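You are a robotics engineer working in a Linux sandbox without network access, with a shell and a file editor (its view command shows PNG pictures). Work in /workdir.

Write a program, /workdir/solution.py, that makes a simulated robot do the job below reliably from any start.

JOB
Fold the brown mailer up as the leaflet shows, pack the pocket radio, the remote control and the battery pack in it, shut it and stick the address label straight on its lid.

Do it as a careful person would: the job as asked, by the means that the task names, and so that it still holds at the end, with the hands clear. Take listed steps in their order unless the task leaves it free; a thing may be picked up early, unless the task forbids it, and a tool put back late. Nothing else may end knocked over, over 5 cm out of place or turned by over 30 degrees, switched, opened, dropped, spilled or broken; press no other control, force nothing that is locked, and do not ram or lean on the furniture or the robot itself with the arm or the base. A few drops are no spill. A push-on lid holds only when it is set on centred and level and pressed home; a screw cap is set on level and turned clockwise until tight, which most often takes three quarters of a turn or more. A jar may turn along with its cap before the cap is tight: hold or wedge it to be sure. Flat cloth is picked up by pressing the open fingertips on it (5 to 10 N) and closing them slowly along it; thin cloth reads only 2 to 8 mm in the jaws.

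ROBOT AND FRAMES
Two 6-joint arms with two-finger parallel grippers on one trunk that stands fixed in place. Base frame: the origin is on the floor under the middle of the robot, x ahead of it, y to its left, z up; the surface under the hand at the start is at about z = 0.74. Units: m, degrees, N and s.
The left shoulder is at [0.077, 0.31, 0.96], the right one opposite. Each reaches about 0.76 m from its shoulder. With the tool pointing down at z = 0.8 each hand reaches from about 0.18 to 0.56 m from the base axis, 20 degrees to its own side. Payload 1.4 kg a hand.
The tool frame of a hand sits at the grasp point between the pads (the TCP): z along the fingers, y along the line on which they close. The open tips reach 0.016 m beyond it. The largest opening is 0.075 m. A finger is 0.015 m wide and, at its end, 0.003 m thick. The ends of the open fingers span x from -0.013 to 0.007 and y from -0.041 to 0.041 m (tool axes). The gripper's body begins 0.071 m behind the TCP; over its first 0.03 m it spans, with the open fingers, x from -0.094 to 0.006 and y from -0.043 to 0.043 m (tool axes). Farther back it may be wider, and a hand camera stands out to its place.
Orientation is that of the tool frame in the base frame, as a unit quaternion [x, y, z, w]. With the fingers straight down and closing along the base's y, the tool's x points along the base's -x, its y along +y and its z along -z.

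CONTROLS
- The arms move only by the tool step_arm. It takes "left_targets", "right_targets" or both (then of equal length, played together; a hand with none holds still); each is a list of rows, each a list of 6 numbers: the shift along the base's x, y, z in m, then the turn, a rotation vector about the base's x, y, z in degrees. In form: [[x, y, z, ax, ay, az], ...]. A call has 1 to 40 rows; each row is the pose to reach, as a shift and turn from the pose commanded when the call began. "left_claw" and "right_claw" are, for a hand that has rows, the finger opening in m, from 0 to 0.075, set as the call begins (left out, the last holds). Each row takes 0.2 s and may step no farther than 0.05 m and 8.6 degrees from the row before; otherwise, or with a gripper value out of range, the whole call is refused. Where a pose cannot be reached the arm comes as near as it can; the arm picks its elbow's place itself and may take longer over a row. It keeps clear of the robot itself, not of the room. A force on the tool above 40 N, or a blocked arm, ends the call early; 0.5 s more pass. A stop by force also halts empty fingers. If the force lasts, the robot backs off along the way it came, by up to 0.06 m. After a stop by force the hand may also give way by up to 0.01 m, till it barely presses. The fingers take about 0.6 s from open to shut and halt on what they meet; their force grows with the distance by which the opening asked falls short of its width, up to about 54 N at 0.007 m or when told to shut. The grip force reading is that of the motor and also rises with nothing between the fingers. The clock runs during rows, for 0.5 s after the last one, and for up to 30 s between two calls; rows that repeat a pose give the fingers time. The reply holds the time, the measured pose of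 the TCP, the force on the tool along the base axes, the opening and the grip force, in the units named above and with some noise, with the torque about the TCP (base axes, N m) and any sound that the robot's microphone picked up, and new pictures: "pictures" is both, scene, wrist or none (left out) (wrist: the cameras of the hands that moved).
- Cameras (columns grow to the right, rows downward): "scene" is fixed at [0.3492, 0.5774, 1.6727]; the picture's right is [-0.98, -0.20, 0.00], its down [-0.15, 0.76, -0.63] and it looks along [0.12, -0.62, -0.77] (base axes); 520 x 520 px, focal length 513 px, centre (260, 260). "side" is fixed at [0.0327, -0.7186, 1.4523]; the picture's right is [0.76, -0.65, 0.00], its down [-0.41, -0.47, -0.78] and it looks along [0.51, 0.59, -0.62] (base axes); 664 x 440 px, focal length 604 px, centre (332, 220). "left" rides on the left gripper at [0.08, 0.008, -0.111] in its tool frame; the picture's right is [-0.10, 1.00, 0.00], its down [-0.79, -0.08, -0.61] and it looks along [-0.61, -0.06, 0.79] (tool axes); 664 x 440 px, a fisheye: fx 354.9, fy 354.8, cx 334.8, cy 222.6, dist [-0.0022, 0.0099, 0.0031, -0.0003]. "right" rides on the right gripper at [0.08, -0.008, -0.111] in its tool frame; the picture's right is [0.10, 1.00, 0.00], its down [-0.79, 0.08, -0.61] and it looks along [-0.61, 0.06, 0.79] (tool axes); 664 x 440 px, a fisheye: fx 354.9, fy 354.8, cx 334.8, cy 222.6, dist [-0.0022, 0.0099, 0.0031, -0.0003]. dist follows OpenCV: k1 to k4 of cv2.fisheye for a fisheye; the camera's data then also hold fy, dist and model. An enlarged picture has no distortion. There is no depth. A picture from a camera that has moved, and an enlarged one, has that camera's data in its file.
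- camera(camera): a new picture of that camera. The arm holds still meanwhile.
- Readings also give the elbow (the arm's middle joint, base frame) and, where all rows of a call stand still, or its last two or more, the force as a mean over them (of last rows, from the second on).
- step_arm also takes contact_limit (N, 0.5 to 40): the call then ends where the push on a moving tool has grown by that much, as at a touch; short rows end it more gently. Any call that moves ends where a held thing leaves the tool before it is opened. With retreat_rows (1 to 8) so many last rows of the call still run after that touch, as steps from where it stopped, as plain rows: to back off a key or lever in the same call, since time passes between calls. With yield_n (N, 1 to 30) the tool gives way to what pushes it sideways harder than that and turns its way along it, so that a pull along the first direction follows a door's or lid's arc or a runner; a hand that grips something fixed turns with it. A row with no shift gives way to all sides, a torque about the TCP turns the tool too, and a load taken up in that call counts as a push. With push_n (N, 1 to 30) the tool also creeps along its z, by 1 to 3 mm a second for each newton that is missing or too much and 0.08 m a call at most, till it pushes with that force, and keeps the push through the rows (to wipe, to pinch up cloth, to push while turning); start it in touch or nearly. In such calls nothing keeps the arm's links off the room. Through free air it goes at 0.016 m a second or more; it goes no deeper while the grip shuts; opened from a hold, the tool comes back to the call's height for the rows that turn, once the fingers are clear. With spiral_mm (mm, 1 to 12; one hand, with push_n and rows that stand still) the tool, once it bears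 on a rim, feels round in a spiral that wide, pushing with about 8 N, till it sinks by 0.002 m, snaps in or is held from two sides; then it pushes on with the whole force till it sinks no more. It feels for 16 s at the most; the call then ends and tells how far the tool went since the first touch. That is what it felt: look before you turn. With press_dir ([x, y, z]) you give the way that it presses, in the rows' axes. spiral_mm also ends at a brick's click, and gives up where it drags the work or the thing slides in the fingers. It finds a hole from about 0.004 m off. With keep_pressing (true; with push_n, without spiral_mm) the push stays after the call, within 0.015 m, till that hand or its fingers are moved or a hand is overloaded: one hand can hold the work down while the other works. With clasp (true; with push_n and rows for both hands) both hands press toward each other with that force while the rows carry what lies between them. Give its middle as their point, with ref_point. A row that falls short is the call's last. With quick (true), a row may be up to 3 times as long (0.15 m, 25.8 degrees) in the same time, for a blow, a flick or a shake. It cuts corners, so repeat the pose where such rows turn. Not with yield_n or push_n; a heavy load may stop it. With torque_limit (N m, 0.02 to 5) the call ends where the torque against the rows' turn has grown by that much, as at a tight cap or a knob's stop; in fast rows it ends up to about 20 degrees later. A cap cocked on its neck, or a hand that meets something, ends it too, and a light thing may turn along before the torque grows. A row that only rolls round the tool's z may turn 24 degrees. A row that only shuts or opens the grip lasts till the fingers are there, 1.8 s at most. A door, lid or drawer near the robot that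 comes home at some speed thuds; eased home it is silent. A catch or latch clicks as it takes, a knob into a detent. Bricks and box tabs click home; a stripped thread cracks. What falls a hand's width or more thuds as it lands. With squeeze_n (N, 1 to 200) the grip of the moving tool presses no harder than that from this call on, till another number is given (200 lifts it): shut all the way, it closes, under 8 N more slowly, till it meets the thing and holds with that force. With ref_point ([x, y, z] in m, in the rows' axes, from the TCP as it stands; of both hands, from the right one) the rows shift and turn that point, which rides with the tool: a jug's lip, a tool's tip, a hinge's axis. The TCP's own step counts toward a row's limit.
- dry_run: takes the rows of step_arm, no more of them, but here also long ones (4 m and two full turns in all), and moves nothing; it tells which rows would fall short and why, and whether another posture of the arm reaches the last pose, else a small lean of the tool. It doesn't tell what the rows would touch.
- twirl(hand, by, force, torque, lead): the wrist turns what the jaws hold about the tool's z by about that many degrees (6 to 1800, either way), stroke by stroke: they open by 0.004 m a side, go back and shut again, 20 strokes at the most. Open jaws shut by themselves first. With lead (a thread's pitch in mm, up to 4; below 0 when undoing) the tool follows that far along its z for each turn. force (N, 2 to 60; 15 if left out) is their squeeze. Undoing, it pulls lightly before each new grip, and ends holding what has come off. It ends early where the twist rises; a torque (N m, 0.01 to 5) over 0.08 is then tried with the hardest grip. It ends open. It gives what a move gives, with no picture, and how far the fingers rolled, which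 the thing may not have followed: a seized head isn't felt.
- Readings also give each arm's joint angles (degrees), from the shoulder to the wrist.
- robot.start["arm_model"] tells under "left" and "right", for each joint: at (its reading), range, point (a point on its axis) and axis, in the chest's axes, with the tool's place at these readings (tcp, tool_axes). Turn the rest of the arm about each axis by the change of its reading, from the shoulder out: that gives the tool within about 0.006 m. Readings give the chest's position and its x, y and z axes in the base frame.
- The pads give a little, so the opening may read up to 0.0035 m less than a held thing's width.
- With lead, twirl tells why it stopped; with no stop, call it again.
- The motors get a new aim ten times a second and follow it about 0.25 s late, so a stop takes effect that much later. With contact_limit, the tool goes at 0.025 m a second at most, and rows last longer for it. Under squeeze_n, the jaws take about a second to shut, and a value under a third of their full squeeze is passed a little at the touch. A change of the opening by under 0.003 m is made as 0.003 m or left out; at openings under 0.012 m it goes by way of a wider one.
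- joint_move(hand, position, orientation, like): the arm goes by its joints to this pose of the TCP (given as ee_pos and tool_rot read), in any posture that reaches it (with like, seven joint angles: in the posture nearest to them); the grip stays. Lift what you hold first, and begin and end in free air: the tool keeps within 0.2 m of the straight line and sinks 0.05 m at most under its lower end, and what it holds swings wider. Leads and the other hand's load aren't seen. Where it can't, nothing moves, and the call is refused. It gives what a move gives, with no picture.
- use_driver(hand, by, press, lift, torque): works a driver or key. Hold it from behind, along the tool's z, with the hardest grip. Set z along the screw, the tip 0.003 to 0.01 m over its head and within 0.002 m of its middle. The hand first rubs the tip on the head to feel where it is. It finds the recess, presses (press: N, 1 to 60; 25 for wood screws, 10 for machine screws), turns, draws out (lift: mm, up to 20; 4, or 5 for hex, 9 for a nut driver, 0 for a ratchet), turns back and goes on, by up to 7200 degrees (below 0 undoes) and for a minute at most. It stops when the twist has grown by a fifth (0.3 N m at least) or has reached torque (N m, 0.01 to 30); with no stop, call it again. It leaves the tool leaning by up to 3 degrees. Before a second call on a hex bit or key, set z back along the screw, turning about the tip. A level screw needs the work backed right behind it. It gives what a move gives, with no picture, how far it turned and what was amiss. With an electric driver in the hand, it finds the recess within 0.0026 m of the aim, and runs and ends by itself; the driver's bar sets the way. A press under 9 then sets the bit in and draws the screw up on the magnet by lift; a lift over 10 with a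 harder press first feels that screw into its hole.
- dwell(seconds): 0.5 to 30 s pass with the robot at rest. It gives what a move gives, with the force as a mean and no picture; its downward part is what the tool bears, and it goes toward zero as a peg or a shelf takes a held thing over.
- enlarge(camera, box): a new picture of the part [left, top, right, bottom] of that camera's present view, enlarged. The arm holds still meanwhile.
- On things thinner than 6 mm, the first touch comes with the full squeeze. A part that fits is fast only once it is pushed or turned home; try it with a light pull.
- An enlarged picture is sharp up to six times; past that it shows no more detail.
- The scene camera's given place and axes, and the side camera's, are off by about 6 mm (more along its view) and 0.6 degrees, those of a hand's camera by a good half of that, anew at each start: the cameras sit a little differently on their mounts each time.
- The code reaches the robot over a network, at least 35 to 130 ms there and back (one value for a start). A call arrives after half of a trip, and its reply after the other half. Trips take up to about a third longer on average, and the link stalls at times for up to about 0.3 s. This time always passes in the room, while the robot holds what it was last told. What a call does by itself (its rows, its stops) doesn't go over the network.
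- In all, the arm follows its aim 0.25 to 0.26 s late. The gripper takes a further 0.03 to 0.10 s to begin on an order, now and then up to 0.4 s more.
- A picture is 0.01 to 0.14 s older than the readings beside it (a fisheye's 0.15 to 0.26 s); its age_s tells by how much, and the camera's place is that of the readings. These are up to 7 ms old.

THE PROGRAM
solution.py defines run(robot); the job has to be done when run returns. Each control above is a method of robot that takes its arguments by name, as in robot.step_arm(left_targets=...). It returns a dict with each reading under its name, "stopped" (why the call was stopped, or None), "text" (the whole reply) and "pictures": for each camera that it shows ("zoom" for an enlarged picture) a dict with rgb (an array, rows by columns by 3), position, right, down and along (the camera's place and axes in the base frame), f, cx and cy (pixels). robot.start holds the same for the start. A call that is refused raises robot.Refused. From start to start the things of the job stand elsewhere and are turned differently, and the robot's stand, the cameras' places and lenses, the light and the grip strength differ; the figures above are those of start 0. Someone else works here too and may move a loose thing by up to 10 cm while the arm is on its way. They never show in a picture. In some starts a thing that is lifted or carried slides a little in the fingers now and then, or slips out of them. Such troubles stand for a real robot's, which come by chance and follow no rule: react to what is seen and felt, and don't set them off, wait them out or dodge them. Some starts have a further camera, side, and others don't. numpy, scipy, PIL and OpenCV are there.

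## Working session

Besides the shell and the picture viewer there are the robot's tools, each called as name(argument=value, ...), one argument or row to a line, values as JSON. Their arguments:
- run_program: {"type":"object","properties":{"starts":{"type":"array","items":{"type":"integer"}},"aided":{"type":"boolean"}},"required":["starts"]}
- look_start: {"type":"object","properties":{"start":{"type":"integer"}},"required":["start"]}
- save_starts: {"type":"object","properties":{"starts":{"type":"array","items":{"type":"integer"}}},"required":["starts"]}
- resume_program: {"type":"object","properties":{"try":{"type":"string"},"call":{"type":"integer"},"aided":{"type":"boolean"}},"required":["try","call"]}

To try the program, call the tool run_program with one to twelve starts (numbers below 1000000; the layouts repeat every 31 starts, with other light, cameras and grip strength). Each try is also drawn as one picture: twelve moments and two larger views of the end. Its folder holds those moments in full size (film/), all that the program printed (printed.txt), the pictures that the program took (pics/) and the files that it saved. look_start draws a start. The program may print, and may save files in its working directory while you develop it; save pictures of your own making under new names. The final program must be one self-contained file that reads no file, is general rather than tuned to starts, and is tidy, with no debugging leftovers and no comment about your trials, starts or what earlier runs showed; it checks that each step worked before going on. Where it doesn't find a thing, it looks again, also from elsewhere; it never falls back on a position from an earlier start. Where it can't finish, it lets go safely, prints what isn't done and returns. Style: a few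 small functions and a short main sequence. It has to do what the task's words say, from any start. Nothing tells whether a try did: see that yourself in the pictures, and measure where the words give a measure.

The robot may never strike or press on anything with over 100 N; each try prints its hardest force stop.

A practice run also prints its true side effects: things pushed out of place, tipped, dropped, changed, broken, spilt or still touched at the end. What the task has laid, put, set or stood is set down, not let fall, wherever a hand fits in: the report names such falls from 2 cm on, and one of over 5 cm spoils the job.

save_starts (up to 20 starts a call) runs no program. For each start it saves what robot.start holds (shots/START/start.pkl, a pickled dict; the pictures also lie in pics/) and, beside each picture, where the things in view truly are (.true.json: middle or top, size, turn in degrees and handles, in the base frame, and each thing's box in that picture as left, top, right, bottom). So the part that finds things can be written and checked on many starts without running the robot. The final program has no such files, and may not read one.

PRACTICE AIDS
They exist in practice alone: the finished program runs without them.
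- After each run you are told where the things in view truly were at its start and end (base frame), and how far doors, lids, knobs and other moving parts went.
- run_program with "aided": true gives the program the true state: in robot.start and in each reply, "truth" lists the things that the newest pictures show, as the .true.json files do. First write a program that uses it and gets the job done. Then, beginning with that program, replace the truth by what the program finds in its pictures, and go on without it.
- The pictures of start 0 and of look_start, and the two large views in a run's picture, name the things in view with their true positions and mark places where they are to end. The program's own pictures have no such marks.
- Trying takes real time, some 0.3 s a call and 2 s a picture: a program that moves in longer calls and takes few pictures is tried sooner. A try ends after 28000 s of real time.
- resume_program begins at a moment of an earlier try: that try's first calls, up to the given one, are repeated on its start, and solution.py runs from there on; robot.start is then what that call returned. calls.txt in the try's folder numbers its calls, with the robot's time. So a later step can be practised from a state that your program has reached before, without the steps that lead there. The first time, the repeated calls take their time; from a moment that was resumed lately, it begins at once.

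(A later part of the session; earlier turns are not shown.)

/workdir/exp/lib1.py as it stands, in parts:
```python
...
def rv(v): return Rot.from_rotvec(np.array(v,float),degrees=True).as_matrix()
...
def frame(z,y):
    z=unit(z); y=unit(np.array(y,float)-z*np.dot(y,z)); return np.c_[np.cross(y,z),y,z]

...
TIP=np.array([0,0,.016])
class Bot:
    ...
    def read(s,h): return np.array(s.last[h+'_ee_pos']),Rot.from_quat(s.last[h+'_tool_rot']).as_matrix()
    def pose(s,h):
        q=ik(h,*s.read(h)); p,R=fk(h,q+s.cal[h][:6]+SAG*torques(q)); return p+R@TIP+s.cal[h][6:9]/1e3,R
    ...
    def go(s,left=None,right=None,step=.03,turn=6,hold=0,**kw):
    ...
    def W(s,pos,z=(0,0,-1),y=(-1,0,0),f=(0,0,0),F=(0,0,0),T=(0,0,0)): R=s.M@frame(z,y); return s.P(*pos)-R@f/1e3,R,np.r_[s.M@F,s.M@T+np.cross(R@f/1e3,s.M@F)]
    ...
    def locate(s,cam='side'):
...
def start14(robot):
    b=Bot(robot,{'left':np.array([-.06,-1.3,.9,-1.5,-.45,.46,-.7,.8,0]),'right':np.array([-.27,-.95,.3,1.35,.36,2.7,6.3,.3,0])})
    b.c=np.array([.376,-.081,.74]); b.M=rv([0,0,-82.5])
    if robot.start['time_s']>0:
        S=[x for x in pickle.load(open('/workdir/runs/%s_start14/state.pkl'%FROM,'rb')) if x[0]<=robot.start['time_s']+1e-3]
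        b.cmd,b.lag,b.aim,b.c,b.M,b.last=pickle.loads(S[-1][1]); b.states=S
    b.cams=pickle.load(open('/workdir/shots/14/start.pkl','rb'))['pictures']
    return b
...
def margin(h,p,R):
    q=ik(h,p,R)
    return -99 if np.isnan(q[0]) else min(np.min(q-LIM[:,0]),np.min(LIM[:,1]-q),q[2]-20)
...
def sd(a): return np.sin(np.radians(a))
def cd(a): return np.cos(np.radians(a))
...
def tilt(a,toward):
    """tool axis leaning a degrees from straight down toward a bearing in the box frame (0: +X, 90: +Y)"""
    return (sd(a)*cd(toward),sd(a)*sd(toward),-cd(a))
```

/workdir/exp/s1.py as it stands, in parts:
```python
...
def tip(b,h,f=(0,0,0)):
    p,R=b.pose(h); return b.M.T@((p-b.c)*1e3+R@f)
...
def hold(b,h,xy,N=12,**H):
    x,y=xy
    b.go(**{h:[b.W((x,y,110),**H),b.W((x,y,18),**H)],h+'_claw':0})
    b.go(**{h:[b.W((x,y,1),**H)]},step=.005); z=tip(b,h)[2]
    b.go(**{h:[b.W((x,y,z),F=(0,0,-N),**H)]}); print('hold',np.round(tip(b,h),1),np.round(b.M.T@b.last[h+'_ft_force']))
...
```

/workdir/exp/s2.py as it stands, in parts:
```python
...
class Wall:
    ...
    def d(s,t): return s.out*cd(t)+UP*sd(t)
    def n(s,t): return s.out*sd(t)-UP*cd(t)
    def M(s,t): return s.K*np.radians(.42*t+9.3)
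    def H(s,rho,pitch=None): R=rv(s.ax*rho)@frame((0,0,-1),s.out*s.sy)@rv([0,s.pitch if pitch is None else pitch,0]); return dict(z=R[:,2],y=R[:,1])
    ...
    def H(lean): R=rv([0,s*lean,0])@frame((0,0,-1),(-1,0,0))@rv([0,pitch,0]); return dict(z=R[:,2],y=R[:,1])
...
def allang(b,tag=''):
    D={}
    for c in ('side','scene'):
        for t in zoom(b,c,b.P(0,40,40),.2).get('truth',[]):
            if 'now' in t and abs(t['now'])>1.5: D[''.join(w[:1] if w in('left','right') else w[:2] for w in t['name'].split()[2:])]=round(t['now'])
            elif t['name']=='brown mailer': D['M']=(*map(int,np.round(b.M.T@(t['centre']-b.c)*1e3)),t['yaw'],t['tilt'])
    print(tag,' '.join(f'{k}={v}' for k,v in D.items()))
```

View /workdir/v/a.png

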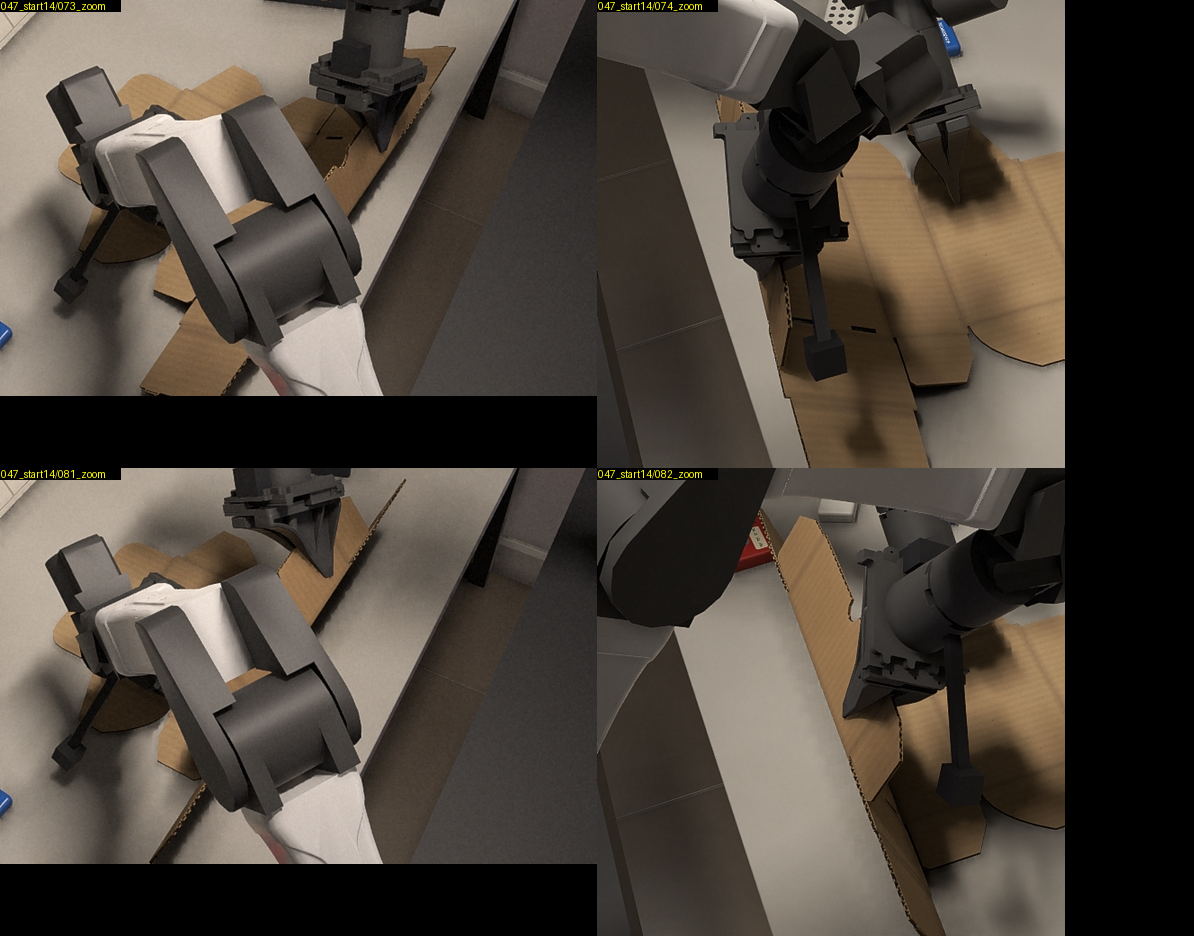

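```bash
cd /workdir; cat > exp/e12.py <<'EOF'
FROM='044'
def run(robot):
    b=start14(robot); W=b.W; b.locate(); h='right'; o='left'; X=60
    w=Wall(b,h,(X,-54),(0,-1),67.5,-30,1)
    t=tip(b,h); X=t[0]; r=t[2]/sd(75); ex=0; Y=54
    al=lambda be:np.interp(be,[0,10,50,90,145],[82,86,102,106,114])
    def P(be,k=1,dn=None):
        hp=np.array([X,Y,1.3])+106*w.d(be); Ft=np.interp(be,[0,50,90,145],[1,3,5.5,6.5])+ex; Fa=np.interp(be,[5,20,50,145],[0,6,9,9])
        F=k*(-Fa*w.d(be)-Ft*w.n(be)) if dn is None else np.array([0,0,-dn*k])
        return W(hp+r*w.d(al(be)),F=F,T=np.cross(-r*w.d(al(be))/1e3,F),**w.H(al(be)-90))
    def beta():
        p,R=b.pose(h); z=b.M.T@R[:,2]; a=np.degrees(np.arctan2(-z[2],z[1])); q=tip(b,h)-r*w.d(a)-[0,Y,1.3]
        return np.degrees(np.arctan2(q[2],-q[1])),np.hypot(q[1],q[2]),a
    b.go(right=[P(6,0)],step=.01)
    b.M=rv([0,0,-99]); b.c=np.array([.36,-.07,.74])-b.M[:,1]*.054; b.go(right=[P(6,0)],step=.01,hold=1)
    hold(b,o,(-50,155),18,z=tilt(42,8),y=(0,1,0)); y0=tip(b,o)[1]; t0=6
    for be in (20,35,50,65,80,95,105,112,116):
        b.go(right=[P(x) for x in np.linspace(t0,be,4)[1:]]); t0=be; Y=54+tip(b,o)[1]-y0; m,rad,a=beta(); ex=np.clip(ex+.4*(be-m),-4,8); print(be,round(m),round(rad),round(a),round(Y),round(ex,1),end='; ')
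        if be in (80,116): allang(b,be); print(b.last['right_ft_force'])
    b.go(right=[P(116,dn=16)],hold=1); print(np.round(beta())); allang(b,'down'); print(b.last['right_ft_force'])
    p,Q,F=b.aim[o]; b.go(left=[(p,Q,F*0),(p+[0,0,.02],Q,F*0),W((-170,160,120),z=tilt(45,15),y=(0,1,0)),W((-260,130,150),z=tilt(45,50),y=(0,1,0)),W((-300,60,180),z=tilt(30,70),y=(0,1,0))])
    allang(b,'left')
    b.go(right=[P(be,dn=16) for be in (120,125,130,135)],hold=1); print(np.round(beta())); allang(b,'135')
    b.go(right=[P(be,dn=14) for be in (140,145)],hold=10); print(np.round(beta()),b.last['right_ft_force']); allang(b,'145')
    b.go(right=[P(be,(be-80)/65,10) for be in range(140,79,-5)]); b.c+=[.06,0,0]; b.go(right=[P(be,0) for be in range(75,-1,-5)],hold=1); allang(b,'back')
EOF
./mk e12 45
```

```text
dry ok 36 calls
```

resume_program(
  try="runs/044_start14",
  call=45,
  aided=true,
)

```text
start 14: the program ran to its end; ended at 110 s after 36 calls; force stops 0; side effects: ml box front is still touched; picture: runs/048_start14/film.png
truly, at the start (base frame, m): brown mailer middle [0.376, -0.081, 0.741], turned -82.0 degrees; pocket radio middle [0.334, 0.216, 0.748], turned -82.0 degrees; brown mailer inside top [0.38, -0.08, 0.743], turned -82.0 degrees; remote control middle [0.462, 0.275, 0.748], turned -116.0 degrees; battery pack middle [0.545, 0.192, 0.748], turned -96.0 degrees; address label middle [0.449, -0.428, 0.815], turned -71.0 degrees; brown mailer front wall middle [0.289, -0.093, 0.741], turned to 0.0 degrees (shut 90.0, open 0.0); brown mailer right front ear middle [0.306, -0.21, 0.741], turned to -0.0 degrees (shut 90.0, open 0.0); brown mailer right outer wall middle [0.393, -0.212, 0.741], turned to -0.0 degrees (shut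 90.0, open 0.0); brown mailer left front ear middle [0.274, 0.025, 0.741], turned to -0.0 degrees (shut 90.0, open 0.0); brown mailer right wall top middle [0.398, -0.249, 0.741], turned to 0.0 degrees (shut 90.0, open 0.0); brown mailer back wall middle [0.463, -0.069, 0.741], turned to -0.0 degrees (shut 90.0, open 0.0); brown mailer left outer wall middle [0.358, 0.05, 0.741], turned to -0.0 degrees (shut 90.0, open 0.0); brown mailer right back ear middle [0.477, -0.187, 0.741], turned to 0.0 degrees (shut 90.0, open 0.0); brown mailer right inner wall middle [0.403, -0.286, 0.741], turned to 0.0 degrees (shut 90.0, open 0.0); brown mailer left wall top middle [0.353, 0.087, 0.741], turned to 0.0 degrees (shut 90.0, open 0.0)
truly, at the end (base frame, m): brown mailer middle [0.377, -0.057, 0.747], turned -98.0 degrees; pocket radio middle [0.337, 0.227, 0.748], turned -86.0 degrees; brown mailer inside top [0.381, -0.057, 0.748], turned -98.0 degrees; remote control middle [0.462, 0.275, 0.748], turned -116.0 degrees; battery pack middle [0.545, 0.192, 0.748], turned -96.0 degrees; address label middle [0.449, -0.428, 0.815], turned -71.0 degrees; brown mailer right front ear middle [0.302, -0.166, 0.784], turned to 0.1 degrees (shut 90.0, open 0.0); brown mailer front wall middle [0.318, -0.049, 0.786], turned to 74.3 degrees (shut 90.0, open 0.0); brown mailer right outer wall middle [0.359, -0.188, 0.747], turned to 0.7 degrees (shut 90.0, open 0.0); brown mailer right wall top middle [0.354, -0.225, 0.748], turned to -0.1 degrees (shut 90.0, open 0.0); brown mailer right back ear middle [0.43, -0.184, 0.769], turned to 0.2 degrees (shut 90.0, open 0.0); brown mailer back wall middle [0.448, -0.067, 0.771], turned to 64.4 degrees (shut 90.0, open 0.0); brown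 mailer right inner wall middle [0.349, -0.261, 0.748], turned to -0.1 degrees (shut 90.0, open 0.0); brown mailer right lid wing middle [0.471, -0.183, 0.847], turned to 0.2 degrees (shut 90.0, open 0.0); brown mailer left front ear middle [0.335, 0.069, 0.785], turned to -0.0 degrees (shut 90.0, open 0.0); brown mailer lid middle [0.486, -0.072, 0.848], turned to 7.5 degrees (shut 90.0, open 0.0)
truly, parts that move: brown mailer front wall turns from 90 (shut) to 0 (open) degrees: 0 at the start, -37.2 to 76.1 on the way, 74.3 at the end; brown mailer right front ear turns from 90 (shut) to 0 (open) degrees: -0 at the start, -0 to 0.2 on the way, 0.1 at the end; brown mailer right outer wall turns from 90 (shut) to 0 (open) degrees: -0 at the start, -2.8 to 0.7 on the way, 0.7 at the end; brown mailer left front ear turns from 90 (shut) to 0 (open) degrees: -0 at the start, -0 to -0 on the way, -0 at the end; brown mailer right wall top turns from 90 (shut) to 0 (open) degrees: 0 at the start, -0.1 to 0 on the way, -0.1 at the end; brown mailer back wall turns from 90 (shut) to 0 (open) degrees: -0 at the start, -0 to 139.1 on the way, 64.4 at the end; brown mailer left outer wall turns from 90 (shut) to 0 (open) degrees: -0 at the start, -0 to 0.7 on the way, 0.4 at the end; brown mailer right back ear turns from 90 (shut) to 0 (open) degrees: 0 at the start, -2.4 to 0.2 on the way, 0.2 at the end
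hold [-51.2 153.5   2.5] [-1.  1. 17.]
20 23 101 89 54 -1.3; 35 34 103 96 55 -1.0; 50 46 106 103 57 0.6; 65 57 110 107 58 3.9; 80 87 103 103 58 1.3; 80 M=(3, 58, 60, -94.0, 80) li=4 frwa=22 bawa=75
[-9.0, -1.4, 3.1]
95 97 100 107 58 0.4; 105 102 101 110 58 1.4; 112 113 104 109 58 1.0; 116 114 103 110 59 1.8; 116 M=(1, 82, 54, -94.0, 106) frwa=2 bawa=106
[-3.9, 2.6, 10.0]
[114. 102. 111.]
down M=(1, 82, 54, -94.0, 106) frwa=3 bawa=106
[-2.9, -0.6, 15.5]
left M=(1, 78, 55, -94.0, 101) frwa=12 bawa=100 li=6
[140.  97. 113.]
135 M=(2, 94, 39, -97.0, 140) frwa=-28 rouwa=-3 li=6 bawa=138
[147. 104. 114.] [-1.4, -0.1, 11.1]
145 M=(2, 101, 42, -97.0, 151) frwa=-37 rouwa=-3 li=11 rbaea=-2 bawa=139
back M=(-6, 9, 7, -98.0, 6) frwa=74 bawa=64 li=8
```

```bash
cd /workdir
tail -12 runs/048_start14/calls.txt | tr '\n' ';'
cat > t.py <<'EOF'
exec(open('exp/lib1.py').read())
for hx,hy in ((.31,-.06),(.31,.03),(.37,-.06),(.37,.03)):
  for yaw in (-90,-100,-110):
    M=rv([0,0,yaw]); o=''
    for pitch in (-20,-30,-45):
        best=0
        for al in range(60,170,2):
            d=np.array([0,-cd(al),sd(al)]); R=rv([-(al-90),0,0])@frame((0,0,-1),(0,-1,0))@rv([0,pitch,0])
            P=np.array([60,0,0])+26*d
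            if margin('right',np.array([hx,hy,.74])+M@(P/1e3-R@TIP),M@R)>3: best=al
        o+=' %4d'%best
    print(hx,hy,yaw,o)
EOF
python3 t.py
```

```text
70 97.0 s enlarge;71 97.0 s enlarge;72 98.6 s step_arm;73 98.8 s enlarge;74 98.8 s enlarge;75 101.8 s step_arm;76 101.9 s enlarge;77 101.9 s enlarge;78 105.3 s step_arm;79 109.5 s step_arm;80 109.6 s enlarge;81 109.6 s enlarge;0.31 -0.06 -90   136  140  144
0.31 -0.06 -100   142  148  154
0.31 -0.06 -110   150  156  164
0.31 0.03 -90   134  140  150
0.31 0.03 -100   142  150  162
0.31 0.03 -110   152  160  168
0.37 -0.06 -90   126  130  134
0.37 -0.06 -100   132  138  144
0.37 -0.06 -110   140  146  156
0.37 0.03 -90   122  128  138
0.37 0.03 -100   132  138  152
0.37 0.03 -110   142  150  166
```

```bash
cd /workdir; cat > exp/e13.py <<'EOF'
FROM='048'
def run(robot):
    b=start14(robot); W=b.W; h='right'; o='left'; X=61; r=25; Y=59
    w=Wall(b,h,(X,-54),(0,-1),67.5,-30,1)
    al=lambda be:np.interp(be,[0,10,50,90,145],[82,86,102,106,114])
    def P(be,dn=0):
        hp=np.array([X,Y,1.3])+106*w.d(be); F=np.array([0,0,-dn])
        return W(hp+r*w.d(al(be)),F=F,T=np.cross(-r*w.d(al(be))/1e3,F),**w.H(al(be)-90))
    b.go(right=[P(146,20)],hold=18); allang(b,'146')
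    b.go(right=[P(be,(be-80)/6.5) for be in range(140,79,-5)]); b.c+=[.05,0,0]; b.M=rv([0,0,-104]); b.go(right=[P(be) for be in range(75,-1,-5)],hold=1); allang(b,'back'); b.locate(); print(b.c)
    X=tip(b,h)[0]; w=Wall(b,h,(X,-54),(0,-1),67.5,-30,1)
    def Q(t,k=1):
        F=np.array([0,0,-10.])*k; return W(w.c+r*w.d(t),F=F,T=w.ax*w.M(t)*k+np.cross(-r*w.d(t)/1e3,F),**w.H(t-90))
    b.go(right=[Q(t) for t in range(85,131,5)],hold=1); allang(b,130)
    b.go(right=[Q(t) for t in (135,140,144)],hold=22); allang(b,144); print(b.last['right_opening'],np.round(tip(b,h)))
    b.go(right=[Q(t,(t-75)/70) for t in range(140,74,-5)]); b.go(right=[Q(75,0)],right_claw=.04,hold=1); b.go(right=[W(w.c+110*w.d(75),**w.H(-15))]); allang(b,'rest'); b.locate(); print(b.c,b.M[:2,0])
EOF
./mk e13 75
```

```text
dry ok 22 calls
```

resume_program(
  try="runs/048_start14",
  call=75,
  aided=true,
)

```text
start 14: the program ran to its end; ended at 129 s after 22 calls; force stops 0; side effects: ml box is still touched; picture: runs/049_start14/film.png
truly, at the start (base frame, m): brown mailer middle [0.376, -0.081, 0.741], turned -82.0 degrees; pocket radio middle [0.334, 0.216, 0.748], turned -82.0 degrees; brown mailer inside top [0.38, -0.08, 0.743], turned -82.0 degrees; remote control middle [0.462, 0.275, 0.748], turned -116.0 degrees; battery pack middle [0.545, 0.192, 0.748], turned -96.0 degrees; address label middle [0.449, -0.428, 0.815], turned -71.0 degrees; brown mailer front wall middle [0.289, -0.093, 0.741], turned to 0.0 degrees (shut 90.0, open 0.0); brown mailer right front ear middle [0.306, -0.21, 0.741], turned to -0.0 degrees (shut 90.0, open 0.0); brown mailer right outer wall middle [0.393, -0.212, 0.741], turned to -0.0 degrees (shut 90.0, open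 0.0); brown mailer left front ear middle [0.274, 0.025, 0.741], turned to -0.0 degrees (shut 90.0, open 0.0); brown mailer right wall top middle [0.398, -0.249, 0.741], turned to 0.0 degrees (shut 90.0, open 0.0); brown mailer back wall middle [0.463, -0.069, 0.741], turned to -0.0 degrees (shut 90.0, open 0.0); brown mailer left outer wall middle [0.358, 0.05, 0.741], turned to -0.0 degrees (shut 90.0, open 0.0); brown mailer right back ear middle [0.477, -0.187, 0.741], turned to 0.0 degrees (shut 90.0, open 0.0); brown mailer right inner wall middle [0.403, -0.286, 0.741], turned to 0.0 degrees (shut 90.0, open 0.0); brown mailer left wall top middle [0.353, 0.087, 0.741], turned to 0.0 degrees (shut 90.0, open 0.0)
truly, at the end (base frame, m): brown mailer middle [0.201, 0.025, 0.817], turned -89.0 degrees; pocket radio middle [0.32, 0.233, 0.748], turned -103.0 degrees; brown mailer inside top [0.198, 0.024, 0.814], turned -89.0 degrees; remote control middle [0.462, 0.275, 0.748], turned -116.0 degrees; battery pack middle [0.545, 0.192, 0.748], turned -96.0 degrees; address label middle [0.449, -0.428, 0.815], turned -71.0 degrees; brown mailer right front ear middle [0.242, -0.094, 0.879], turned to -1.5 degrees (shut 90.0, open 0.0); brown mailer right outer wall middle [0.202, -0.108, 0.817], turned to -0.6 degrees (shut 90.0, open 0.0); brown mailer front wall middle [0.241, 0.025, 0.88], turned to -65.4 degrees (shut 90.0, open 0.0); brown mailer right wall top middle [0.203, -0.145, 0.818], turned to -1.0 degrees (shut 90.0, open 0.0); brown mailer right back ear middle [0.18, -0.095, 0.764], turned to -1.2 degrees (shut 90.0, open 0.0); brown mailer right lid wing middle [0.258, -0.087, 0.742], turned to 0.2 degrees (shut 90.0, open 0.0); brown mailer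 right inner wall middle [0.202, -0.182, 0.819], turned to -1.1 degrees (shut 90.0, open 0.0); brown mailer back wall middle [0.18, 0.024, 0.764], turned to 102.5 degrees (shut 90.0, open 0.0); brown mailer lid middle [0.257, 0.025, 0.742], turned to 46.0 degrees (shut 90.0, open 0.0); brown mailer tuck flap middle [0.34, 0.026, 0.745], turned to 0.4 degrees (shut 90.0, open 0.0)
truly, parts that move: brown mailer front wall turns from 90 (shut) to 0 (open) degrees: 0 at the start, -131.1 to 76.1 on the way, -65.4 at the end; brown mailer right front ear turns from 90 (shut) to 0 (open) degrees: -0 at the start, -2.3 to 2.8 on the way, -1.5 at the end; brown mailer right outer wall turns from 90 (shut) to 0 (open) degrees: -0 at the start, -2.8 to 0.5 on the way, -0.6 at the end; brown mailer left front ear turns from 90 (shut) to 0 (open) degrees: -0 at the start, -0 to -0 on the way, -0 at the end; brown mailer right wall top turns from 90 (shut) to 0 (open) degrees: 0 at the start, -3.1 to 0 on the way, -1 at the end; brown mailer back wall turns from 90 (shut) to 0 (open) degrees: -0 at the start, -0 to 141 on the way, 102.5 at the end; brown mailer left outer wall turns from 90 (shut) to 0 (open) degrees: -0 at the start, -0 to 0.7 on the way, 0.4 at the end; brown mailer right back ear turns from 90 (shut) to 0 (open) degrees: 0 at the start, -10.1 to 0.1 on the way, -1.2 at the end
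146 M=(1, 110, 44, -97.0, 164) frwa=-52 li=22 rbaea=-6 bawa=141
back M=(-38, -19, 42, -106.0, 155) frwa=-89 rouwa=-3 rbaea=-3 li=15 bawa=140
[ 0.3468 -0.0204  0.74  ]
130 M=(-8, -89, 36, -104.0, 145) frwa=-86 li=74 rbaea=-10 bawa=141
144 M=(-5, -90, 36, -104.0, 145) frwa=-71 li=74 rbaea=-10 bawa=141
0.002 [ 55. -33.  15.]
rest M=(-2, -153, 77, -89.0, 147) frwa=-65 bawa=102 li=46
[0.201  0.0246 0.74  ] [ 0.0082 -1.    ]
```

```bash
cd /workdir; ls; ls exp
```

```text
O.pkl
cal.py
cal2.py
dry.py
exp
geo.py
mk
mont.py
pics
rect.py
runs
shots
solution.py
start0
summ.py
t.py
top.py
v
e1.py
e10.py
e11.py
e12.py
e13.py
e2.py
e3.py
e4.py
e5.py
e6.py
e7.py
e8.py
e9.py
lib0.py
lib1.py
model.py
s1.py
s2.py
```

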